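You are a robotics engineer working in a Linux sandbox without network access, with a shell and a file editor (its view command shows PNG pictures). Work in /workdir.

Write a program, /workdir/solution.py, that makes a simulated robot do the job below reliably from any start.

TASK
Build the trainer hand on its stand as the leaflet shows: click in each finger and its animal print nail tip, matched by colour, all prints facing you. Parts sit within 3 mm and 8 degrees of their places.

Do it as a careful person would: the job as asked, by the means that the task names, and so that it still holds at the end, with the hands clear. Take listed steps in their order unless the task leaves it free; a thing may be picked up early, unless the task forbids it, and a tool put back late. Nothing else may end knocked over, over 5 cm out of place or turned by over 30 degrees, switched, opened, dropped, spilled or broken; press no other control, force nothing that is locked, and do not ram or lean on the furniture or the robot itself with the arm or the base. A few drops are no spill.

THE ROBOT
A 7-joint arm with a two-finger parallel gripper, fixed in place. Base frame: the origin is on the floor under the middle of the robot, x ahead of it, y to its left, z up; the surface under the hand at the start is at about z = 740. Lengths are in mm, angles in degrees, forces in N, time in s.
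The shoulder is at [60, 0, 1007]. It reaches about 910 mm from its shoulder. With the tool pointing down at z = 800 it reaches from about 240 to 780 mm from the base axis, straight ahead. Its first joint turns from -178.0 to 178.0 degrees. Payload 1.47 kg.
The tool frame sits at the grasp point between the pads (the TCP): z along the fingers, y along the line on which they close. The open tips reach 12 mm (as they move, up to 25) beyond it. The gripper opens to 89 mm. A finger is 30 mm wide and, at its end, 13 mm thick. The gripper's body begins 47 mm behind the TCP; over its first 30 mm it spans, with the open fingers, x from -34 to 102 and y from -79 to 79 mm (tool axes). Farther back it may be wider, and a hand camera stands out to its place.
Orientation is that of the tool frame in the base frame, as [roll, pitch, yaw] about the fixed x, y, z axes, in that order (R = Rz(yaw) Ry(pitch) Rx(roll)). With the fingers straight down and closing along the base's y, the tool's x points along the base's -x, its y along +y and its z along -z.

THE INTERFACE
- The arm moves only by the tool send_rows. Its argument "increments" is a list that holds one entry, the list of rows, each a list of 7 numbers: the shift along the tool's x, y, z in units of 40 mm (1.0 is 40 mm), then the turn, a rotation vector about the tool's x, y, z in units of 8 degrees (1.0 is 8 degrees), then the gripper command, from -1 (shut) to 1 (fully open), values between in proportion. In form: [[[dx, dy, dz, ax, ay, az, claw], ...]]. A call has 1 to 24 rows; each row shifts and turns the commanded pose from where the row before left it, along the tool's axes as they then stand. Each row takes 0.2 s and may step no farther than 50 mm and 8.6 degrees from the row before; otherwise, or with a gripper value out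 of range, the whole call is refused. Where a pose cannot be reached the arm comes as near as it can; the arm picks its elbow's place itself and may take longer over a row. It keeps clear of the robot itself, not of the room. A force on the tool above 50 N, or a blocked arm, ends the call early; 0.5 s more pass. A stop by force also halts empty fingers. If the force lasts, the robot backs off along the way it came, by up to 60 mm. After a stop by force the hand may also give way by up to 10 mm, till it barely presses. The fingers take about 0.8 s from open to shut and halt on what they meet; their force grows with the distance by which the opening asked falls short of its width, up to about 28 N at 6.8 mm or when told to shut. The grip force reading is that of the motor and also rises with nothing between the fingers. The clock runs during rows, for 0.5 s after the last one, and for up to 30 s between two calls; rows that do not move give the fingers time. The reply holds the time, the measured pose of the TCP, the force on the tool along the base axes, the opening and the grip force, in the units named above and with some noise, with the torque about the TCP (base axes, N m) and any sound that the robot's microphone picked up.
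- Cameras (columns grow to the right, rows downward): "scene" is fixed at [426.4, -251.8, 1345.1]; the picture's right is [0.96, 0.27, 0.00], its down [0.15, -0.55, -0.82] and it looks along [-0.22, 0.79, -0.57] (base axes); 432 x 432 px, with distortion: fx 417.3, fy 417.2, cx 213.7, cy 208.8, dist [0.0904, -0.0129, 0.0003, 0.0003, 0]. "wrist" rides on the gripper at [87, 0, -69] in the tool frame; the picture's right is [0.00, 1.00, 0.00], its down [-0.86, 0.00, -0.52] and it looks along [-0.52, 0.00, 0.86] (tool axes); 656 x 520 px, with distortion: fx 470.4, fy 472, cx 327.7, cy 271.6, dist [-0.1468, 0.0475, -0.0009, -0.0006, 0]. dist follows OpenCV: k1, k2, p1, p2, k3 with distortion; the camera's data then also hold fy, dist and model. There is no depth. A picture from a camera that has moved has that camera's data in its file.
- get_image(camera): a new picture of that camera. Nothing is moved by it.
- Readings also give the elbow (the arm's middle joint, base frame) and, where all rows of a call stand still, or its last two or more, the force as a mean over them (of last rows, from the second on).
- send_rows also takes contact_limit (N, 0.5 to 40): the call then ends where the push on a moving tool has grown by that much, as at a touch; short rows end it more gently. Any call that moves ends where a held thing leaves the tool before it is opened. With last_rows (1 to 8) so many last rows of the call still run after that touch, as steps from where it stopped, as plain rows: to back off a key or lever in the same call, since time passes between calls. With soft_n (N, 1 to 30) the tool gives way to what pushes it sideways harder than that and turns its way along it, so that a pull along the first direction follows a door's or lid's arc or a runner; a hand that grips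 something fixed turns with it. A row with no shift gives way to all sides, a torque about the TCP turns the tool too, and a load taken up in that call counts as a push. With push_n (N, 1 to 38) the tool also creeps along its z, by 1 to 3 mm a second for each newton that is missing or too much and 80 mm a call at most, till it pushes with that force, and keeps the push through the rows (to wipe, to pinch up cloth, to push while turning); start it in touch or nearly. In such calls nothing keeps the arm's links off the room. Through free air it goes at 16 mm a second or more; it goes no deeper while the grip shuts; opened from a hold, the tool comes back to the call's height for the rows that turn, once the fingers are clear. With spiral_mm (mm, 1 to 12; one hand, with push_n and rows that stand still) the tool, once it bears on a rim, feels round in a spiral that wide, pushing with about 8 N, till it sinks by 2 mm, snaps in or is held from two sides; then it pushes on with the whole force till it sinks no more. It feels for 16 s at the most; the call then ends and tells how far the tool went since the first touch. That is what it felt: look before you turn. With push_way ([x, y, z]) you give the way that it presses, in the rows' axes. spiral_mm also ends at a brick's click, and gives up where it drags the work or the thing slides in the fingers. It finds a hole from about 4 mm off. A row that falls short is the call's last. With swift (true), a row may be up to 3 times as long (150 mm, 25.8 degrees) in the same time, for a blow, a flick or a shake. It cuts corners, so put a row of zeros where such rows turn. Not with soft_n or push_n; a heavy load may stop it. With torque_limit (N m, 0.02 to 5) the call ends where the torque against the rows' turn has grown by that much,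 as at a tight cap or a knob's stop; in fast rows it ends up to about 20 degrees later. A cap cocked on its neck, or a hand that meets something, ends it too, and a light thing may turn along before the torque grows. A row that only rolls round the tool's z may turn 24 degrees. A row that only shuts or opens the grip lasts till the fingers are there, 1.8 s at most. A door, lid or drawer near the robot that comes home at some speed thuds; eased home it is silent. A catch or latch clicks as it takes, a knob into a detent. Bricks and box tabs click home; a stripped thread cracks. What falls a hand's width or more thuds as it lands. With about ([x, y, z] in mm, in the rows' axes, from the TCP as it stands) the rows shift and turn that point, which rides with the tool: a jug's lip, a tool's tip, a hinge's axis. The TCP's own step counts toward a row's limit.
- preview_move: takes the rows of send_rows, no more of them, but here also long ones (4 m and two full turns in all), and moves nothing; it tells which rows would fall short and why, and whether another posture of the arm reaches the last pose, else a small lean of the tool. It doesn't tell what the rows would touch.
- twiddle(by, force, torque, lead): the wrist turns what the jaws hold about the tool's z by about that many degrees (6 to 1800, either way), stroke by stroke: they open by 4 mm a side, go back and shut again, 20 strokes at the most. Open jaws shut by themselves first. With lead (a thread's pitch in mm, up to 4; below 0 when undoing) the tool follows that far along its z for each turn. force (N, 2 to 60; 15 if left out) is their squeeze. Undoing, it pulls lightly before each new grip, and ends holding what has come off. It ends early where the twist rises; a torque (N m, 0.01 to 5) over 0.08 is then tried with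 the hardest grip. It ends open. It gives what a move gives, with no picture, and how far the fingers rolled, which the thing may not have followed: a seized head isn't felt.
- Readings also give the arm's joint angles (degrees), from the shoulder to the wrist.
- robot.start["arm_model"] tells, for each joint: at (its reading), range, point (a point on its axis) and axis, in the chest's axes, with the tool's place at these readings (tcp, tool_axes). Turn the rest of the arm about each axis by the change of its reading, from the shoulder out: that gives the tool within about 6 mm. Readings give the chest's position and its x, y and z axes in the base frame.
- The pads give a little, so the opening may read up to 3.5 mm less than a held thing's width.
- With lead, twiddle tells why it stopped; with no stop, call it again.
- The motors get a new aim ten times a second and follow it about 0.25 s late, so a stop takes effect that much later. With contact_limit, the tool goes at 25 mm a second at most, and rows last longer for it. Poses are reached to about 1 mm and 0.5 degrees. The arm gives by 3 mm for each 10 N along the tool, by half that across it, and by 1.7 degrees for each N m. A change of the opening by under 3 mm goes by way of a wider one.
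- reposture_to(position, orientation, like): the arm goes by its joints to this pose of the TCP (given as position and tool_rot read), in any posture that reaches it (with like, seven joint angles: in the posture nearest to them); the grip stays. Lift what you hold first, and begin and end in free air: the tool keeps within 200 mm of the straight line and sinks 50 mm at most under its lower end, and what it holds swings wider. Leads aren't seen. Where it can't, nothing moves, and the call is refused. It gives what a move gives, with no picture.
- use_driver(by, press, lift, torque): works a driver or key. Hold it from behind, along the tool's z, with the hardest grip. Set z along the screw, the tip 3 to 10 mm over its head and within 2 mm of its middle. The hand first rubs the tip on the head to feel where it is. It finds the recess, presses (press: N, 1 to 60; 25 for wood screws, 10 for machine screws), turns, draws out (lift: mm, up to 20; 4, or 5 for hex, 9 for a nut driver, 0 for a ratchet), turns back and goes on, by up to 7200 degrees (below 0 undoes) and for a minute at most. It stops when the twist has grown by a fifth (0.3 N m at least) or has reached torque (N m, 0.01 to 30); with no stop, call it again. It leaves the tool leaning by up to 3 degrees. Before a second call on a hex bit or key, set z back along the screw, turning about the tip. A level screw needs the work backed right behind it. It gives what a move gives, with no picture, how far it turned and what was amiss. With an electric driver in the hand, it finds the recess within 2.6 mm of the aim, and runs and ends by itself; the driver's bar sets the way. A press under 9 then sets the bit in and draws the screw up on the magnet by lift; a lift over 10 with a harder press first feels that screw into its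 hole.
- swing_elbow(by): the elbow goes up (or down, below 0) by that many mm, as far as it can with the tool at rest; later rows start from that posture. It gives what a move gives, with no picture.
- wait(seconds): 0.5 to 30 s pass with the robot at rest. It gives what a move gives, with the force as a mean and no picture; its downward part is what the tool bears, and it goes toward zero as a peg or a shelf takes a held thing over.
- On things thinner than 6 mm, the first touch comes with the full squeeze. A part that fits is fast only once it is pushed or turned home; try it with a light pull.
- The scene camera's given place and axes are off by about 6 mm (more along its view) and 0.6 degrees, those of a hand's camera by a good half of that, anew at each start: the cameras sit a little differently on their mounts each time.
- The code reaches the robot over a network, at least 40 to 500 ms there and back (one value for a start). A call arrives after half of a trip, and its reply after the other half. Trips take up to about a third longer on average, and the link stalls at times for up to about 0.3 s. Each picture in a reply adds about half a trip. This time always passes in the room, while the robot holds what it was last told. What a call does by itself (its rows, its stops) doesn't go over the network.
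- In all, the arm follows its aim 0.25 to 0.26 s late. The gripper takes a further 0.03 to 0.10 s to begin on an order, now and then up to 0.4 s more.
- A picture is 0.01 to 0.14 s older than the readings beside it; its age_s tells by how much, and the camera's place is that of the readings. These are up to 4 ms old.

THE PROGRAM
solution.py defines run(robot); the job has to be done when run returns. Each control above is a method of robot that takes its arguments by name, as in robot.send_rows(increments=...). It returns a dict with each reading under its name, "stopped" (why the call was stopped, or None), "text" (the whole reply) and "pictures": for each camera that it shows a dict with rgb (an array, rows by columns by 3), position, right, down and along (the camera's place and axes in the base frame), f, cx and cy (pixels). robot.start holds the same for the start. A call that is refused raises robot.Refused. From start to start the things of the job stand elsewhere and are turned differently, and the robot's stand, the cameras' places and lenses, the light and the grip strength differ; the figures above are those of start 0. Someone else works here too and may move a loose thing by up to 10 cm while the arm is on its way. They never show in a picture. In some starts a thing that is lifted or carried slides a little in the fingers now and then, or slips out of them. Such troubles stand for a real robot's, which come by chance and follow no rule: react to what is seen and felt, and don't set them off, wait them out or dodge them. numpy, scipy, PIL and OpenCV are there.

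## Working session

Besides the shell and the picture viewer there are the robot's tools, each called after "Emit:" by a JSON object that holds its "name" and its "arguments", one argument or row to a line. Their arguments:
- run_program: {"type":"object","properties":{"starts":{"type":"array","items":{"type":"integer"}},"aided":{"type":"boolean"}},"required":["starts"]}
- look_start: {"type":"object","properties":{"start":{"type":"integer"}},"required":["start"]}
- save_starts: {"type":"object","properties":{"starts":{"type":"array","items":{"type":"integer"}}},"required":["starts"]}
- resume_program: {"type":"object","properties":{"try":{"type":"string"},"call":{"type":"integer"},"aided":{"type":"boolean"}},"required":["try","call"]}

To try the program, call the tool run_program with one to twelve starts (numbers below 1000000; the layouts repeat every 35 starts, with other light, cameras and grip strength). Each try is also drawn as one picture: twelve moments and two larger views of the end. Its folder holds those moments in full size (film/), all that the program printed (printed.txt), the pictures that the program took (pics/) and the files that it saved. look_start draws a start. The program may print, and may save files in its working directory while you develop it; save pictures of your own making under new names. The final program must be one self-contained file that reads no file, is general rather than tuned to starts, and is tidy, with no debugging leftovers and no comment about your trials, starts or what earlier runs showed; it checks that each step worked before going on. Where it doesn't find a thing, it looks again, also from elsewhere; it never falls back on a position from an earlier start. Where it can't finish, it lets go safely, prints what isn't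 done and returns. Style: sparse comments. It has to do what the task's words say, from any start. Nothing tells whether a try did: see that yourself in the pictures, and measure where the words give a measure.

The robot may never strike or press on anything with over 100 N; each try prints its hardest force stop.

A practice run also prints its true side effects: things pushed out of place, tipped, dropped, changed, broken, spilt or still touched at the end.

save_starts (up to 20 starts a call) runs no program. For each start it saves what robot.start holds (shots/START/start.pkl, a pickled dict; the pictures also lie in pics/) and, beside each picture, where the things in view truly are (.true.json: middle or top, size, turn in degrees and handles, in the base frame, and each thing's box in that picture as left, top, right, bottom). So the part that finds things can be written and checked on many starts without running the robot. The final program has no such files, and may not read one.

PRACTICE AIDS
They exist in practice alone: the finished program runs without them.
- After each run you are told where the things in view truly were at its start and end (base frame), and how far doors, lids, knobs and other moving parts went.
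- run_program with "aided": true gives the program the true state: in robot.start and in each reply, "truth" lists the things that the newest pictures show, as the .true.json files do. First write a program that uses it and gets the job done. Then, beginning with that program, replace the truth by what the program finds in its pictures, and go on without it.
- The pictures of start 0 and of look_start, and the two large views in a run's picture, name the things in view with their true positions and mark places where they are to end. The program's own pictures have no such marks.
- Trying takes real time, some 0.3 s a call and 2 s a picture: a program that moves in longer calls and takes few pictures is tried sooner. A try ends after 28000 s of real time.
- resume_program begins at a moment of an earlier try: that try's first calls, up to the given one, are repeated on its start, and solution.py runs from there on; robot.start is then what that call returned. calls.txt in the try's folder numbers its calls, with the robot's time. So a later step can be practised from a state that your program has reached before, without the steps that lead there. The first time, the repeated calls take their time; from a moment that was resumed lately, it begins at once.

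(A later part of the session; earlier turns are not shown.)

```bash
cd /workdir/dev; cat src/d_arm.py src/e_bench.py
```

```text
# ---------------------------------------------------------------- the arm

OPEN, REACH = 89.0, 722.0


def tip_reach(opening):
    """How far the jaws' tips lie beyond the TCP."""
    return np.sqrt(55 ** 2 - (opening / 2 - 9) ** 2) - 29.8


def hand_boxes(opening):
    """Middles and half sizes of boxes round the hand, in the tool frame; the first four are the jaws."""
    y, z = max(opening, 0) / 2, tip_reach(opening)
    boxes = []
    for a, b in (([-15, y, z - 40], [15, y + 13, z]), ([-19, y, z - 50], [19, y + 24, z - 28]),
                 ([-19, 0, -75], [19, max(y + 35, 58), z - 45])):
        boxes += [(a, b), ([a[0], -b[1], a[2]], [b[0], -a[1], b[2]])]
    boxes += [([-33, -52, -80], [33, 52, -47]), ([-40, -56, -175], [40, 56, -80]), ([70, -18, -105], [110, 18, -62]),
              ([30, -10, -125], [80, 10, -85]), ([-58, -25, -125], [-30, 25, -76])]
    boxes = np.array(boxes, float)
    return boxes.mean(1), (boxes[:, 1] - boxes[:, 0]) / 2


def jaws_mesh(opening):
    """The jaws as they look: a pad on a plate, with a rib and a link behind it."""
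    mesh, y, z = Mesh(), max(opening, 0) / 2 + 0.3, tip_reach(opening)
    for side in (-1, 1):
        mesh.block(0, side * (y + 1.1), 14.7, 1.1, z - 40, z - 1.0, HAND)
        mesh.block(0, side * (y + 4.8), 15.3, 2.6, z - 18, z - 1.45, HAND)
        mesh.block(0, side * (y + 5.6), 15.6, 3.5, z - 40, z - 17.9, HAND, True)
        mesh.block(0, side * (y + 12), 19, 12, z - 50, z - 38, HAND, True)
    return mesh.done(170)


def hand_heights(T, opening):
    """How far each of the hand's boxes is above the table."""
    middle, half = hand_boxes(opening)
    return T[..., 2, :3] @ middle.T - abs(T[..., 2, :3]) @ half.T + T[..., 2, 3:] - TABLE


def hand_gap(T, opening, cloud, most=40):
    """The least distance of the hand from the cloud."""
    middle, half = hand_boxes(opening)
    P = (cloud - T[:3, 3]) @ T[:3, :3]
    P = P[(abs(P - [26, 0, -75]) < np.array([84, 80, 101]) + most).all(1)]
    for m, h in zip(middle, half):
        d = abs(P - m) - h
        most = norm(np.maximum(d[d.max(1) < most], 0), axis=1).min(initial=most)
    return most


class Kinematics:
    def __init__(self, start):
        model, chest, axes = start["arm_model"], np.array(start["chest position"]), np.array(start["chest axes"]).T
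        self.at = np.radians(model["at"])
        self.low, self.high = np.radians(np.array(model["range"]) + [4, -4]).T
        self.low[3], self.high[3] = np.radians([30, 160])
        self.points, self.axes = np.array(model["point"]) @ axes.T + chest, unit(np.array(model["axis"]) @ axes.T)
        tool_axes = Rotation.from_matrix(axes @ np.array(model["tool_axes"]).T).as_matrix()
        self.tool = pose(axes @ model["tcp"] + chest, tool_axes)
        self.skew = np.cross(np.eye(3)[None], self.axes[:, None])
        self.shoulder = self.points[1]

    def forward(self, q):
        """The tool's pose, and a point and the direction of each joint's axis."""
        d = (q - self.at)[:, None, None]
        M = np.tile(np.eye(4), (7, 1, 1))
        M[:, :3, :3] += np.sin(d) * self.skew + (1 - np.cos(d)) * self.skew @ self.skew
        M[:, :3, 3] = self.points - (M[:, :3, :3] @ self.points[..., None])[..., 0]
        for i in range(1, 7):
            M[i] = M[i - 1] @ M[i]
        R = M[:, :3, :3]
        return M[6] @ self.tool, (R @ self.points[..., None])[..., 0] + M[:, :3, 3], (R @ self.axes[..., None])[..., 0]

    def track(self, T, q, rounds=40, relax=4):
        """Joint angles near q that reach T, or None."""
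        q = np.clip(q, self.low, self.high)
        for i in range(rounds):
            tool, points, axes = self.forward(q)
            error = np.r_[(T[:3, 3] - tool[:3, 3]) / 300, np.radians(turn_of(T[:3, :3] @ tool[:3, :3].T))]
            if error @ error < 1e-6 and i >= relax:
                return q
            J = np.vstack([np.cross(axes, tool[:3, 3] - points).T / 300, axes.T])
            pull = -q * [0, 0, 0.3, 0, 0.08, 0, 0] * (i < relax)
            for _ in range(2):
                step = pull + J.T @ np.linalg.solve(J @ J.T + 2e-4 * np.eye(6), error - J @ pull)
                free = ~(((q <= self.low) & (step < 0)) | ((q >= self.high) & (step > 0)))
                if free.all():
                    break
                J, pull = J * free, pull * free
            q = np.clip(q + step * min(1, 0.5 / (abs(step).max() + 1e-9)), self.low, self.high)
        return None

    def wrist(self, T):
        return T[..., :3, 3] - 247 * T[..., :3, 2] - self.shoulder

    def postures(self, T):
        """Easy postures that reach T, the easiest first."""
        if norm(self.wrist(T)) > REACH:
            return []
        azimuth = bearing(self.wrist(T))
        roll = wrap(azimuth - bearing(T[:3, 0] * (1 - T[2, 2]) + T[:3, 2] * T[2, 0]))
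        rolls = [roll] + [roll - np.sign(roll) * 360] * int(abs(roll) > 130)
        found = [self.track(T, np.radians([azimuth, 23, 0, 97, 0, 52, r])) for r in rolls]
        return sorted((q for q in found if q is not None and self.strain(q) < 3), key=self.strain)

    @staticmethod
    def strain(q):
        d = np.degrees(q)
        over = np.maximum([(abs(d[6]) - 150) / 30, (55 - d[3]) / 16, (d[3] - 145) / 15], 0)
        return (d[2] / 50) ** 2 + (d[4] / 70) ** 2 + over @ over

    def stages(self, a, b):
        """Postures on the way from a to b, between which the tool strays little from a straight line."""
        P = np.array([self.forward(q)[0][:3, 3] for q in np.linspace(a, b, 9)])
        if norm(P - np.linspace(P[0], P[-1], 9), axis=1).max() < 130 and P[:, 2].min() > P[[0, -1], 2].min() - 30:
            return [b]
        return self.stages(a, (a + b) / 2) + self.stages((a + b) / 2, b)

    def drawn_in(self, T):
        """T, shifted towards or away from the shoulder until it is well within reach."""
        d = self.wrist(T)
        r = np.hypot(*d[:2])
        near, far = np.sqrt(max(340 ** 2 - d[2] ** 2, 200 ** 2)), np.sqrt(max(680 ** 2 - d[2] ** 2, 200 ** 2))
        return shifted(T, np.r_[d[:2], 0] / r * (np.clip(r, near, far) - r))

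    def links_gap(self, q, cloud):
        """The least distance of the forearm and the wrist from the table and from the cloud."""
        T, points, axes = self.forward(q)
        top, gap = T[:3, 3] - 247 * T[:3, 2], 100
        for a, b, r in ((points[5] - 330 * axes[4], points[5], 75), (points[5], top, 62),
                        (top, T[:3, 3] - 175 * T[:3, 2], 52)):
            P = cloud[cloud[:, 2] > min(a[2], b[2]) - r - 40] - a
            t = np.clip(P @ (b - a) / ((b - a) @ (b - a)), 0, 1)
            gap = min(gap, min(a[2], b[2]) - r - TABLE, norm(P - t[:, None] * (b - a), axis=1).min(initial=200) - r)
        return gap


class Arm:
    def __init__(self, robot):
        self.robot, self.kin, self.mount = robot, Kinematics(robot.start), np.eye(4)
        self.heard = ""
        self.read(robot.start)
        self.take_aim()
        self.width, self.tint = OPEN, np.zeros(3)

    def read(self, reply):
        self.reply, self.opening, self.q = reply, reply["opening"], np.radians(reply["joint angles"])
        self.T = pose(reply["position"], Rotation.from_euler("xyz", reply["tool_rot"], degrees=True).as_matrix())
        self.force = np.array(reply.get("mean force", reply["force"]))
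        self.heard += reply.get("heard") or ""
        return reply

    def take_aim(self):
        self.aim = self.T.copy()

    def bumped(self):
        return "blocked" in (self.reply["stopped"] or "") or any("leant on" in key for key in self.reply)

    def follow(self, path, **options):
        """Runs through the poses; False if the call was stopped or fell short."""
        for i in range(0, len(path), 24):
            rows = []
            for T in path[i:i + 24]:
                step = untwist(inv(self.aim) @ T) / [40, 40, 40, 8, 8, 8]
                rows.append(step.tolist() + [float(np.clip(2 * self.width / OPEN - 1, -1, 1))])
                self.aim = T
            reply = self.read(self.robot.send_rows(increments=[rows], **options))
            if self.bumped():
                raise Trouble("the arm touched something")
            if reply["stopped"] or any(key.startswith("out of reach") for key in reply):
                self.take_aim()
                return False
        if {"push_n", "soft_n"} & set(options):
            self.take_aim()
        return True

    def line(self, T, step=40, rest=0, **options):
        return self.follow(between(self.aim, T, step) + [T] * rest, **options)

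    def settle(self, T, within=0.7, tries=4):
        """Goes to a near pose and corrects what the readings show."""
        self.line(T, 8, rest=1)
        for _ in range(tries):
            if distance(self.T, T) < within and angle(self.T, T) < 0.5:
                break
            self.aim = self.aim @ twist(0.7 * untwist(inv(self.aim) @ self.T))
            self.line(T, 8, rest=1)

    def stay(self, rows, **options):
        return self.follow([self.aim] * rows, **options)

    def grip(self, width, rows=1):
        self.width = width
        self.stay(rows)

    def swing(self, T, q):
        turned = Rotation.from_matrix(T[:3, :3]).as_euler("xyz", degrees=True).tolist()
        self.read(self.robot.reposture_to(position=T[:3, 3].tolist(), orientation=turned, like=np.degrees(q).tolist()))
        if self.reply["stopped"] or distance(self.T, T) > 3:
            self.take_aim()
            return False
        self.aim = T
        return True

    def gap(self, T, q, cloud, load):
        opening = self.opening if load else self.width
        gap = min(hand_gap(T, opening, cloud), hand_heights(T, opening).min(), self.kin.links_gap(q, cloud))
        if load is not None:
            P = load.cloud[::4] @ T[:3, :3].T + T[:3, 3]
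            near = cloud[norm(cloud - P.mean(0), axis=1) < load.mesh.radius + 50]
            gap = min(gap, P[:, 2].min() - TABLE, cKDTree(near).query(P)[0].min() - 2 if len(near) else 50)
        return gap

    def route(self, goal, cloud, load, least_lift=0):
        """Legs to the goal that keep clear of the cloud: (pose, None) is straight, (pose, q) is by the joints."""
        kin, start = self.kin, self.aim
        ends = kin.postures(goal)
        if not ends:
            return None
        first, last = self.gap(start, self.q, cloud, load), self.gap(goal, ends[0], cloud, load)

        def clear(T, q, margin):
            need = min(margin, first + 0.2 * distance(T, start), last + 0.2 * distance(T, goal)) - 3
            return self.gap(T, q, cloud, load) >= need

        def straight(A, B, q):
            margin = 20 if angle(A, B) > 1 or abs(A[2, 3] - B[2, 3]) < 0.9 * distance(A, B) else 7
            for T in between(A, B, 20):
                q = kin.track(T, q, 12, 1)
                if q is None or not clear(T, q, margin):
                    return None
            return q

        def by_joints(q, end, raised):
            stops = [q, *(np.maximum(s - np.radians(up) * np.eye(7)[1], kin.low) for s, up in zip((q, end), raised) if up), end]
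            for a, b in zip(stops, stops[1:]):
                if not all(clear(kin.forward(s)[0], s, 35) for s in np.linspace(a, b, int(abs(b - a).max() / 0.06) + 2)[1:]):
                    return []
            return [s for a, b in zip(stops, stops[1:]) for s in kin.stages(a, b)]

        low, lifts = min(start[2, 3], goal[2, 3]) + least_lift, (0, 30, 60, 100, 150, 200, 260, 320)
        for raised, lift in product(((0, 0), (0, 12), (12, 12), (0, 25), (25, 25)), lifts):
            A, B = [kin.drawn_in(shifted(T, UP * (low + lift - T[2, 3]))) if low + lift > T[2, 3] + 1 else T
                    for T in (start, goal)]
            q = straight(start, A, self.q)
            if q is None:
                continue
            before, after = [(A, None)] * (A is not start), [(goal, None)] * (B is not goal)
            if angle(A, B) < 50 and not any(raised):
                end = straight(A, B, q)
                end = None if end is None else straight(B, goal, end)
                if end is not None and kin.strain(end) < kin.strain(ends[0]) + 0.4:
                    return before + [(B, None)] + after
            for end in ends:
                above = kin.track(B, end)
                stops = above is not None and straight(B, goal, above) is not None and by_joints(q, above, raised)
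                if stops:
                    return before + [(kin.forward(s)[0], s) for s in stops[:-1]] + [(B, above)] + after
        return None

    def travel(self, goal, cloud, load):
        """Goes to the goal; where the robot declines a swing, a higher way is tried."""
        for least_lift in (0, 80, 160, 260):
            legs = self.route(goal, cloud, load, least_lift)
            with suppress(self.robot.Refused):
                return legs is not None and self.take_legs(legs, load)
        return False

    def take_legs(self, legs, load):
        path = []
        for T, q in legs:
            if q is None:
                path += between(path[-1] if path else self.aim, T, 30 if load else 45)
                continue
            if (path and not self.follow(path)) or not self.swing(T, q):
                return False
            path = []
        return self.follow(path + [legs[-1][0]] * 2)

    def picture(self):
        return View(self.robot.get_image(camera="wrist")["pictures"]["wrist"], self.opening, self.mount, self.tint)


# ---------------------------------------------------------------- what is on the table

ON_TABLE = np.array([3, 3, 0.4, 0.15, 0.15, 4])
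IN_SEAT = np.array([1.5, 1.5, 0.8, 1.5, 1.5, 6])
LOOSE = np.array([3, 3, 1.5, 8, 8, 8])
IN_HAND = np.array([3, 1.5, 3, 4, 5, 4])
SQUARE_IN_HAND = np.array([2, 1.2, 3, 2, 3, 0.5])
MOUNT_DOUBT = np.array([4, 4, 6, 0.5, 0.5, 0.5])
CELL = 5.0


def spun(T, yaw):
    return T @ upright([0, 0, 0], yaw)


def peg_yaw(view, stand):
    """The direction in which the bright top of the stand's peg is longest."""
    xy = np.mgrid[-15:15.1:0.5, -15:15.1:0.5].reshape(2, -1).T
    uv = view.project(np.c_[xy, np.full(len(xy), STAND_PEG - 2)] + stand[:3, 3])
    u, v = np.clip(uv + 0.5, 0, view.size - 1).astype(int).T
    light = view.image[v, u].sum(1)
    dark, bright = np.percentile(light, [40, 90])
    weights = np.clip((light - dark) / (bright - dark + 1) * 4 - 1, 1e-6, 1)
    return bearing(np.linalg.eigh(np.cov(xy.T, aweights=weights))[1][:, 1])


class Bench:
    def __init__(self):
        self.stand = Thing("stand", stand_mesh())
        self.finger_holder = Thing("finger holder", holder_mesh(FINGER_HOLDER))
        self.tip_holder = Thing("tip holder", holder_mesh(TIP_HOLDER))
        self.palm = Thing("palm", palm_mesh(), rolls=(0, 180, 90, 270))
        self.fingers = [Thing(name, finger_mesh(c), c, (0, 180, 60, 300, 120, 240), False)
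                        for c, name in enumerate(FINGER_NAMES)]
        self.nails = [Thing(name + " nail tip", nail_mesh(c), c, (0, 180), False) for c, name in enumerate(PRINT_NAMES)]
        white_last = [YELLOW, ORANGE, GREEN, PINK, WHITE]
        self.things = [self.stand, self.finger_holder, self.tip_holder, self.palm]
        self.things += [self.fingers[c] for c in white_last] + [self.nails[c] for c in white_last]
        self.room, self.ghosts = np.zeros((0, 3)), {}

    def known(self, *but):
        return [t for t in self.things if t.T is not None and t not in but]

    def cloud(self, *but):
        return np.vstack([self.room] + [t.cloud for t in self.known(*but) if not t.held])

    def hazards(self):
        """All that the arm keeps clear of: also the last places of things that have not been found again."""
        return np.vstack([self.cloud()] + [apply(T, t.points) for t, (_, T) in self.ghosts.items() if t.T is None])

    def join(self):
        """A palm that sits on the stand is one thing with it from then on."""
        if self.palm.base is self.stand:
            self.palm.put(self.palm.T)
            self.stand.put(self.palm.T @ pose(-UP * STAND_TOP), self.palm)
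            self.stand.fast = True

    def home(self, part):
        """What the part belongs on, and its pose there in that thing's frame."""
        if part is self.palm:
            return self.stand, pose([0, 0, STAND_TOP])
        if part in self.fingers:
            return self.palm, pose(SOCKETS[part.colour])
        return self.fingers[part.colour], pose(slot_of(part.colour))

    def holes(self, part, yaws=(0,)):
        """The free holes of the part's holder, as (holder, pose)."""
        holder, pitch = (self.finger_holder, FINGER_PITCH) if part in self.fingers else (self.tip_holder, TIP_PITCH)
        if part.colour is None or holder.T is None:
            return []
        holes = [holder.T @ pose([k * pitch, 0, HOLDER_TOP]) for k in range(-2, 3)]
        others = [t for t in self.known(part) if t.base is holder]
        return [(holder, spun(T, yaw)) for T in holes for yaw in yaws if all(distance(T, t.T) > 10 for t in others)]

    def seats(self, part):
        """The (base, pose) places to try first: where the thing last was on the table, the stand, or its holder."""
        last = [self.ghosts[part]] if part in self.ghosts and self.ghosts[part][0] is None else []
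        if part is self.palm and self.stand.T is not None:
            return last + [(self.stand, self.stand.T @ upright(UP * STAND_TOP, yaw)) for yaw in range(0, 360, 6)]
        return last + self.holes(part)

    @staticmethod
    def doubt(thing):
        if thing.held:
            return SQUARE_IN_HAND if thing.held.square else IN_HAND
        return IN_SEAT if thing.base else ON_TABLE if thing.T[2, 2] > 0.999 else LOOSE

    def sights(self, thing, views):
        others = [t for t in self.known(thing) if t.main != DARK or thing.main == DARK]
        sights = [(view, view.unexplained(others)) for view in views]
        if thing.main == DARK:
            for _, labels in sights:
                labels[(labels <= SKIN) & (labels != WHITE)] = UNKNOWN
        return sights

    def fit(self, thing, views, base, T, reaches=(10, 6, 3, 2, 2)):
        """Fits the thing from that pose on; gives the share of its edges that were found, and the pose."""
        thing.base, thing.T = base, T
        return refine([(thing, views, self.doubt(thing))], self.known(), reaches)[0], thing.T

    def resting_places(self, thing, spots):
        """Each way in which the thing may rest, with the spots where it may: on the table, on a low thing, or leaning."""
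        if thing is self.palm and self.stand.fast:
            yield pose(UP * STAND_TOP), spots
            return
        yield from ((rest, spots) for rest in thing.rests)
        lows = [t for t in self.known() if t.main == DARK and thing.main != DARK and len(spots)]
        if lows:
            away = cKDTree(np.vstack([t.cloud[:, :2] for t in lows])).query(spots)[0]
            rests = [rest for rest in thing.rests if rest[2, 2] < 0.9][:2]
            yield from ((shifted(rest, UP * (STAND_TOP + HOLDER_TOP) / 2), spots[away < 5]) for rest in rests)
            for rest, pitch in product(rests, (1, -1, 2, -2)):
                T = pose(R=turn(X, pitch * 600 / (thing.mesh.radius + 5))) @ rest
                yield shifted(T, -UP * apply(T, thing.mesh.V)[:, 2].min()), spots[away < thing.mesh.radius]

    def locate(self, thing, views, spots):
        """Looks for the thing in its seats and over the spots; True if it is found."""
        thing.put(None)
        sights, fits, top = self.sights(thing, views), [(0, 0, None, None)], 0
        for rest, spots in [(None, spots), *self.resting_places(thing, spots)]:
            lenient = 0.55 if rest is None and thing in self.nails else 1
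            options = self.seats(thing) if rest is None else [(None, T) for T in search(thing, rest, spots, sights)]
            scores = likeness(thing, np.array([T for _, T in options]), sights) if options else np.zeros(0)
            top = scores.max(initial=max(top, 0.13 * lenient))
            for k in [k for k in np.argsort(-scores)[:2] if scores[k] > 0.6 * top]:
                share, T = self.fit(thing, views, *options[k])
                score = likeness(thing, T[None], sights)[0]
                fits += [(share + 0.15 * score, share, options[k][0], T)] * int(share > 0.45 * lenient and score > 0.15 * lenient)
            if max(fit[1] for fit in fits) > 0.68:
                break
        _, share, base, T = max(fits, key=lambda fit: fit[0])
        backwards = share and thing.main == DARK and T[:2, 1] @ T[:2, 3] < 0
        thing.put(spun(T, 180) if backwards else T, base)
        thing.views = list(views)
        return T is not None

    @staticmethod
    def slides(thing, view):
        """Poses that the held thing may have slid to in the jaws."""
        T, P = thing.T, thing.cloud
        pivot = pose(P[np.argsort(norm(P - UP * (tip_reach(view.opening) - 8), axis=1))[:len(P) // 5]].mean(0))
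        down, swing = -view.tool[2, :3] * [1, 0, 1], unit(np.cross(Y, T[:3, 2]))
        slides = [pose(down * by, turn(Y, tilt)) for by, tilt in product((0, 4, 8), (0, 10, -10, 22, -22))][1:]
        slides += [pose(R=turn(swing, by)) for by in (7, -7, 15, -15) if not thing.held.square]
        return [pivot @ slide @ inv(pivot) @ T for slide in slides]

    def look_alikes(self, thing):
        """Poses that look much like the thing's from afar."""
        T = thing.T
        if thing.base is self.finger_holder:
            return [spun(T, 180)]
        if thing.colour is not None and thing.base is None and not thing.held:
            core, rests = thing.points.mean(0), [thing.lying(roll) for roll in range(0, 360, 30 if thing in self.fingers else 180)]
            rests = [spun(np.eye(4), bearing(T[:, 2]) - bearing(rest[:, 2])) @ rest for rest in rests]
            return [shifted(rest, apply(T, core) - apply(rest, core)) for rest in rests]
        return []

    def inspect(self, thing, views, look_alikes=False):
        """Refits the thing to the views; gives the share of its edges that they show."""
        if thing.standing and not thing.held:
            thing.T = upright(thing.T[:3, 3], bearing(thing.T[:, 0]))
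        start, options = thing.T, self.look_alikes(thing) if look_alikes else []
        slides = self.slides(thing, views[0]) if thing.held else []
        fits = [self.fit(thing, views, thing.base, T) for T in [start] + options]
        if max(fit[0] for fit in fits) < 0.7 and len(views) == 1:
            fits += [self.fit(thing, views, thing.base, start, (40, 6, 3, 2))]
        fits += [self.fit(thing, views, thing.base, T) for T in slides * int(max(fit[0] for fit in fits) < 0.6)]
        merits = [fits[0][0] + 0.04] + [share * (share > 0.5 or not thing.held) for share, _ in fits[1:]]
        best = fits[int(np.argmax(merits))][1]
        share, thing.T = self.fit(thing, views, thing.base, best, (3, 2, 2))
        return share

    def shows(self, thing, view):
        """Whether the view has the thing's colour where it should be."""
        P, N, material = thing.probes[0]
        T = view.parent(thing) @ thing.T
        facing = (unit(apply(T, P)) * (N @ T[:3, :3].T)).sum(1) < -0.3
        found = view.read(view.labels, apply(T, P[facing]))
        return np.mean((found == material[facing]) | ((found == DARK) & (thing.main == WHITE))) > 0.45

    def gone(self, view):
        """The things in whose place the view shows mostly bare table."""
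        labels = view.unexplained([])
        for thing in self.known(*self.nails):
            found = view.read(labels, apply(view.parent(thing), thing.cloud))
            if not thing.held and (found == TOP).sum() > 0.6 * max((found != UNKNOWN).sum(), 0.5 * len(found)):
                yield thing

    def lose(self, thing):
        """Forgets where the thing is, with all that is fast to it or sits on it."""
        self.ghosts.update({t: (t.base, t.T) for t in self.known() if not t.held})
        thing = thing.root
        for rider in self.things:
            if rider.base and rider.base.root is thing and not rider.fast:
                self.lose(rider)
        if not thing.held:
            thing.put(None)

    def calibrate(self, views):
        """Fits the camera's mount to the jaws in these views and to all that has been seen."""
        jaws = Thing("jaws", views[0].hand)
        jaws.put(np.eye(4), held=True)
        targets = [(t, t.views, self.doubt(t)) for t in self.known() if t.views and t not in self.nails]
        if targets:
            return refine(targets + [(jaws, views[:2], np.full(6, 0.2))], self.known(), (5, 3, 2, 2), MOUNT_DOUBT)
        view, shifts = views[0], np.mgrid[-10:11, -10:11, -14:15].reshape(3, -1).T
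        grey = cv2.GaussianBlur(np.mean([v.image[..., 1] for v in views], 0), (0, 0), 2)
        P, _, normal, _ = outline(view, jaws, [], 6)
        u, v = np.moveaxis(np.clip(view.pixels(P - shifts[:, None]), 0, view.size - 1).astype(int), -1, 0)
        down, right = np.gradient(grey)
        contrast = np.sqrt(abs(right[v, u] * normal[:, 0] + down[v, u] * normal[:, 1])).sum(1)
        view.mount[:] = view.mount @ pose(shifts[contrast.argmax()])
        return refine([(jaws, views, np.full(6, 0.01))], [], (5, 3, 2), MOUNT_DOUBT * [1, 1, 1, 0.01, 0.01, 0.01])


def ground(sights, xy):
    """Which of the places show bare table in some view, and which show something else in any."""
    points = np.c_[xy.reshape(-1, 2), np.full(xy.size // 2, TABLE)]
    found = np.array([view.read(labels, apply(inv(view.T), points)) for view, labels in sights])
    return (found == TOP).any(0).reshape(xy.shape[:-1]), (found != UNKNOWN).any(0).reshape(xy.shape[:-1])


class Table:
    """The table's top as a grid: rows go from the front edge to the back, columns to the left."""

    def __init__(self, views):
        sights = [(view, view.unexplained([])) for view in views]
        xy = np.moveaxis(np.mgrid[-400:1100:CELL, -300:1200:CELL], 0, -1)
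        hull = cv2.convexHull(xy[self.largest(ground(sights, xy)[0])].astype(np.float32))[:, 0]
        sides = np.roll(hull, -1, 0) - hull
        front = sides[np.argmin(hull[:, 0] * sides[:, 1] - hull[:, 1] * sides[:, 0])]
        self.yaw = wrap(bearing(front))
        self.back, self.left = heading(self.yaw + 90)[:2], heading(self.yaw + 180)[:2]
        depth, side = np.mgrid[(hull @ self.back).min():1050:CELL, -700:(hull @ self.left).max():CELL]
        self.xy = depth[..., None] * self.back + side[..., None] * self.left
        self.bare = self.largest(ground(sights, self.xy)[0])
        self.spots = self.xy[cv2.distanceTransform((~self.bare).astype(np.uint8), cv2.DIST_L2, 5) * CELL < 70]

    @staticmethod
    def largest(mask):
        mask = cv2.morphologyEx(mask.astype(np.uint8), cv2.MORPH_OPEN, np.ones((3, 3)))
        _, labels, stats, _ = cv2.connectedComponentsWithStats(mask)
        return labels == 1 + stats[1:, cv2.CC_STAT_AREA].argmax() if len(stats) > 1 else labels < 0

    def obstacles(self, views, things):
        """Points on all that is not kit: it rises behind the last bare place, and a wall ends the table."""
        bare, seen = ground([(view, view.unexplained(things)) for view in views], self.xy)
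        in_view = ground([(view, view.unexplained([])) for view in views], self.xy)[1]
        kit = cKDTree(np.vstack([t.cloud[:, :2] for t in things])).query(self.xy, distance_upper_bound=12)[0] < 12
        taken = ~(self.largest(bare) | kit | (in_view & ~seen))
        taken[:4] = False
        taken = cv2.morphologyEx(taken.astype(np.uint8), cv2.MORPH_OPEN, np.ones((3, 3))) > 0
        rows = np.arange(len(taken))[:, None]
        height = np.minimum(20 + 1.5 * CELL * (rows - np.maximum.accumulate(rows * ~taken)), 270)
        some = np.zeros_like(taken)
        some[::2, ::2] = True
        some &= taken & (norm(self.xy, axis=2) < 1050) & (self.xy[..., 1] > -100)
        rim = some & (cv2.erode(taken.astype(np.uint8), np.ones((5, 5))) == 0)
        points = [np.c_[self.xy[some], TABLE + height[some]]]
        points += [np.c_[self.xy[rim & (height > z)], np.full((rim & (height > z)).sum(), TABLE + z)] for z in range(5, 270, 15)]
        wall = self.xy[0, -1] + np.arange(-300, 700, 25)[:, None] * self.back
        return np.vstack(points + [np.c_[wall, np.full(len(wall), TABLE + z)] for z in range(10, 700, 25)])
```

```bash
cd /workdir/dev; cat src/f_plan.py
```

```text
# ---------------------------------------------------------------- grasps

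HOVER, PLAY, REGRASP = 45.0, 3.5, 5.0


def alike(A, B):
    return distance(A, B) < 8 and angle(A, B) < 13


class Grasp:
    """The tool's pose T in the part's frame, and the part's width there.

    A square grasp lines the part up with the pads; for a touch grasp the jaws come down on what it lies on.
    """

    def __init__(self, T, width, cost):
        self.T, self.width, self.cost = T, width, cost
        self.square = self.touch = False


def grasp_at(part, point, closing, up, tilt, x, depth, cost, align=0):
    """The tool leans by tilt about the closing line; the point lies at x across the jaws, depth behind their tips.

    With align, the closing line turns about up to where the part is narrowest between the pads.
    """
    closing = unit(closing)
    across = unit(np.cross(up, closing))
    R = np.stack([across, closing, np.cross(across, closing)], 1) @ turn(Y, tilt)
    P = part.skin - point
    P = P[(abs(P @ R[:, 0] + x) < 15) & (abs(P @ R[:, 2] - depth + 20) < 20)]
    swings = np.radians(np.arange(-12, 13, 2) if align else [0])[:, None]
    lines = closing * np.cos(swings) + across * np.sin(swings)
    y = lines @ P.T
    k = np.argmin(np.ptp(y, axis=1) + 1.5 * abs(swings[:, 0]))
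    if swings[k]:
        return grasp_at(part, point, lines[k], up, tilt, x, depth, cost, align - 1)
    width = np.ptp(y[k])
    return Grasp(pose(point + R @ [-x, y[k].min() + width / 2, depth - tip_reach(width)], R), width, cost)


def low_grasps(part, rest, point, closing, tilts, cost, offsets=(0,), align=3):
    """Grasps on a lying part, with the jaws' lowest corner just above what it lies on."""
    up, floor, found = rest[2, :3], max(apply(rest, part.mesh.V)[:, 2].min(), TABLE), []
    height = apply(rest, point)[2] - floor
    above = 1.8 * (height > 4)
    below = min(height - above, 12)
    for side, tilt, offset in product((1, -1), tilts, offsets):
        sin, cos = abs(np.sin(np.radians(tilt))), np.cos(np.radians(tilt))
        x = -np.sign(tilt) * max(15 - below / (2 * sin + 1e-6), 0)
        depth = (below - (15 - abs(x)) * sin) / cos
        grasp = grasp_at(part, point, side * closing, up, tilt, x + offset, depth, cost + abs(offset) / 10, align)
        rise = max(floor + above - TABLE - hand_heights(rest @ grasp.T, grasp.width)[:2].min(), 0)
        grasp.T, grasp.cost, grasp.touch = shifted(grasp.T, up * rise), grasp.cost + 0.5 * rise, not above
        found += [grasp] * int(rise < 0.6 * below and grasp.width < OPEN - 2)
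    return found


def top_grasps(bench, part):
    """Grasps that suit the part when it stands."""
    if part is bench.palm:
        point, options = UP * 104, [(tilt, 0, 11) for tilt in (0, 15, -15, 30, -30)]
    elif part in bench.nails:
        point, options = UP * (NAIL_LENGTH - 4), list(product((0, 12, -12), (0, 5, -5), [5]))
    else:
        point = slot_of(part.colour) * [1, 0, 1] + 6 * UP
        options = list(product([0], (0, 5, -5, 9, -9), (3.5, 1))) + list(product((15, -15), (0, 5, -5), [1]))
    found = [grasp_at(part, point, closing, UP, tilt, x, depth, abs(tilt) / 15 + abs(x) / 20 + (depth < 2) / 2)
             for closing in (Y, -Y) for tilt, x, depth in options]
    for grasp in found:
        grasp.square = True
    if part in bench.fingers:
        found += [grasp_at(part, point - 6 * UP, closing, UP, tilt, x, 11, 2 + abs(tilt) / 30 + abs(x) / 15)
                  for closing, tilt, x in product((X, -X, Y, -Y), (0, 15, -15, 30, -30), (0, 6, -6))]
    return found


def lying_grasps(bench, part, rest):
    """Grasps that suit the pose which the part lies in."""
    up = rest[2, :3]
    level = unit(np.cross(up, UP))
    if part is bench.palm:
        return [grasp for z, cost in ((11, 0), (112, 1))
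                for grasp in low_grasps(part, rest, UP * z, level, (0, 15, -15, -22, -26, -30, -34, 35, 50, 60), cost, align=0)]
    if part in bench.nails:
        return [grasp for z, tilts, cost in ((19.5, (44, 48, 51, 54, 57), 0), (11, (0, 15, -15, 30), 0.3))
                for grasp in low_grasps(part, rest, UP * z, level, tilts, cost, align=0)]
    tip = slot_of(part.colour) * [1, 0, 1]
    found = low_grasps(part, rest, tip + 2 * UP, level, (32, 38, 44, 50, 54, 58, 61, 64), 0)
    for point in (tip, np.array([FINGER_BENDS[part.colour][2], 0, tip[2] / 3]), UP * BAND / 2):
        found += low_grasps(part, rest, point, level, (0, 12, -12, 24, -24) + (36, 48) * (point is not tip), 0.3)
    for z in (BAND / 2, -7):
        found += low_grasps(part, rest, UP * z, level, (0, 10, -10), 1, (10, -10))
    dome = tip + UP * (LEDGE - DOME)
    span = dome + UP * FINGER_PEG
    middle = dome + unit(span) * DOME / 2 - span / 2
    span -= up * (span @ up)
    found += low_grasps(part, rest, middle, span, (22, -22, 30, -30, 38, -38, 46, -46), 3, align=0)
    for swing in (0, 7, -7, 13, -13):
        room = 10.5 - norm(span) / 2 * np.sin(np.radians(abs(swing)))
        found += low_grasps(part, rest, middle, turn(up, swing) @ span, (0, 7, -7, 14, -14), 3 + abs(swing) / 5,
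                            (0, room / 2, -room / 2, room, -room), 0)
    return found


class Planner:
    """Finds the grasp and the place for a part's next move: home, or to where it can be gripped anew."""

    def __init__(self, bench, table, arm, part, failed):
        self.bench, self.table, self.kin, self.part, self.failed = bench, table, arm.kin, part, failed
        self.below = shifted(arm.aim, -UP * HOVER)
        self.cloud = bench.cloud(part)

    def tool_at(self, T, grasp):
        """The tool's pose for one or many poses of the part, which is let go a little high if the jaws reach below it."""
        tool, on_foot = T @ grasp.T, (T[..., 2, 2] > 0.9) & (self.part is self.bench.palm)
        short = on_foot * (T[..., 2, 3] - TABLE) + 2.5 - hand_heights(tool, grasp.width)[..., :2].min(-1)
        tool[..., 2, 3] += np.clip(short, 0, 12) * (on_foot | (grasp is self.part.held))
        return tool

    def in_reach(self, T, grasp, least=0.9):
        """For one or many poses of the part: the tool points down, clears the table and is not too far away."""
        tool = self.tool_at(T, grasp)
        wrist, heights = self.kin.wrist(tool), hand_heights(tool, grasp.width)
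        near = np.maximum(norm(wrist, axis=-1), norm(wrist + UP * HOVER, axis=-1)) < REACH
        tips = heights[..., :2].min(-1) > least - 2 * (grasp.touch & (T[..., 2, 2] < 0.9))
        return near & tips & (heights[..., 2:].min(-1) > least + 1.6) & (tool[..., 2, 2] < -0.2)

    def effort(self, T, grasp, least=0.9):
        """How awkward it is to hold the part at T by this grasp; infinite if that can't be done."""
        if not self.in_reach(T, grasp, least):
            return np.inf
        tool, opening = self.tool_at(T, grasp), min(grasp.width + 2 * PLAY, OPEN)
        above, heights, touch = shifted(tool, UP * HOVER), hand_heights(tool, grasp.width), grasp.touch and T[2, 2] < 0.9
        near, gap = self.cloud[norm(self.cloud - tool[:3, 3], axis=1) < 260], 8
        near = near[near[:, 2] > TABLE + heights[:2].min() + 1.5] if touch else near
        for height in (0, 20, HOVER):
            gap = hand_gap(shifted(tool, UP * height), opening, near, gap)
            if gap < least:
                return np.inf
        if min(hand_gap(shifted(tool, UP * height), grasp.width, near, 5) for height in (70, 100, 130)) < min(gap, 4):
            return np.inf
        own, only_placed = apply(T, self.part.points), grasp is self.part.held or distance(tool, T @ grasp.T) > 0
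        if not only_placed and min(hand_gap(shifted(tool, UP * z), opening, own) for z in (0, 10, 25, HOVER)) < 0.4:
            return np.inf
        failures = sum(distance(tool, T) < 20 and angle(tool, T) < 16 for T in self.failed)
        sight = unit(apply(above, CAMERA[:3, 3]) - T[:3, 3])
        along = (near - T[:3, 3]) @ sight
        hidden = ((along > 15) & (norm(near - T[:3, 3] - along[:, None] * sight, axis=1) < 3)).any()
        for q in self.kin.postures(tool):
            room, lifted = self.kin.links_gap(q, self.cloud), self.kin.track(above, q, 12, 1)
            if room > 9 and lifted is not None:
                tight = 0.05 * (8 - gap) ** 2 + np.maximum([2 - gap, 5.5 - heights[2:].min(), 24 - room], 0) @ [4, 2, 0.4]
                return tight + max(self.kin.strain(q), self.kin.strain(lifted)) + 2 * hidden + 2 * failures ** 2
        return np.inf

    def bonus(self, T, grasp):
        """The grasp that the hand is already over is preferred."""
        return 1.5 * alike(T @ grasp.T, self.below)

    def easiest(self, T, grasps):
        """The best of the grasps for the part at T, or None."""
        costs = [grasp.cost + self.effort(T, grasp) - self.bonus(T, grasp) for grasp in grasps]
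        return grasps[int(np.argmin(costs))] if min(costs) < np.inf else None

    def clearings(self, rest):
        """Places on the bare table, well away from all else, for the part to rest as it did, or for the palm to stand."""
        table, part = self.table, self.part
        inland = cv2.distanceTransform(np.pad(table.bare, 1).astype(np.uint8), cv2.DIST_L2, 5)[1:-1, 1:-1] * CELL
        xy, inland = table.xy[table.bare], inland[table.bare] - part.mesh.radius
        room = cKDTree(self.cloud[:, :2]).query(xy)[0] - part.mesh.radius
        merit = np.minimum(room, 60) + 0.3 * np.minimum(inland, 80) - 1e3 * ((room < 15) | (inland < 20))
        merit -= 0.2 * abs(norm(xy - self.kin.shoulder[:2], axis=1) - 490)
        merit -= sum(0.07 * norm(xy - T[:2, 3], axis=1) for T in (rest, self.bench.home(part)[0].T) if T is not None)
        rests = [rest] * int(rest[2, 2] < 0.9) + part.rests[:part is self.bench.palm]
        rests = [shifted(T, -np.r_[apply(T, part.mesh.middle)[:2], apply(T, part.mesh.V)[:, 2].min()]) for T in rests]
        poses = []
        for _ in range(4):
            if merit.max(initial=-1e3) > -500:
                spot = xy[merit.argmax()]
                merit[norm(xy - spot, axis=1) < 90] = -1e3
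                poses += [upright([*spot, TABLE], yaw) @ T for T in rests for yaw in range(0, 360, 30)]
        return [(None, T) for T in poses]

    def plan(self, goals, rest):
        """The moves (grasp, base, pose) that bring the part to a goal; it lies at rest, or lay there and is held."""
        bench, part, held = self.bench, self.part, self.part.held
        grasps = [held] * bool(held) + top_grasps(bench, part) + (lying_grasps(bench, part, rest) if rest[2, 2] < 0.9 else [])
        places = [(part.base, rest)] + bench.holes(part, (0, 180)) + self.clearings(rest)
        first_goal, places = len(places), places + goals
        cost = np.array([grasp.cost for grasp in grasps])
        way = np.array([distance(T, rest) + distance(T, goals[0][1]) for _, T in places]) / 400
        # efforts are guessed, and worked out only along the cheapest way
        poses, least = np.array([T for _, T in places]), [0.1 if grasp is held else 0.9 for grasp in grasps]
        efforts = np.where([self.in_reach(poses, *args) for args in zip(grasps, least)], 0.3, np.inf).T
        sure, bonus = np.zeros(efforts.shape, bool), np.zeros(efforts.shape)
        bonus[0] = [self.bonus(rest, grasp) for grasp in grasps]
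        efforts -= bonus
        if held:
            efforts[0], sure[0] = np.r_[0, cost[1:] + np.inf], True
        while True:
            to_go = np.r_[np.full(first_goal, np.inf), np.zeros(len(goals))]
            for _ in range(5):
                onward = (efforts + (to_go + way)[:, None]).min(0) + cost
                to_go[:first_goal] = (efforts[:first_goal] + onward).min(1) + REGRASP
            if to_go[0] == np.inf:
                return []
            steps, place = [], 0
            while place < first_goal:
                g = (efforts[place] + onward).argmin()
                steps += [(place, g), ((efforts[:, g] + to_go + way).argmin(), g)]
                place = steps[-1][0]
            doubtful = [step for step in steps if not sure[step]]
            if not doubtful:
                return [(grasps[g], *places[place]) for place, g in steps[1::2]]
            place, g = min(doubtful, key=lambda step: step[0] % first_goal)
            efforts[place, g] = self.effort(places[place][1], grasps[g], least[g]) - bonus[place, g]
            sure[place, g] = True
```

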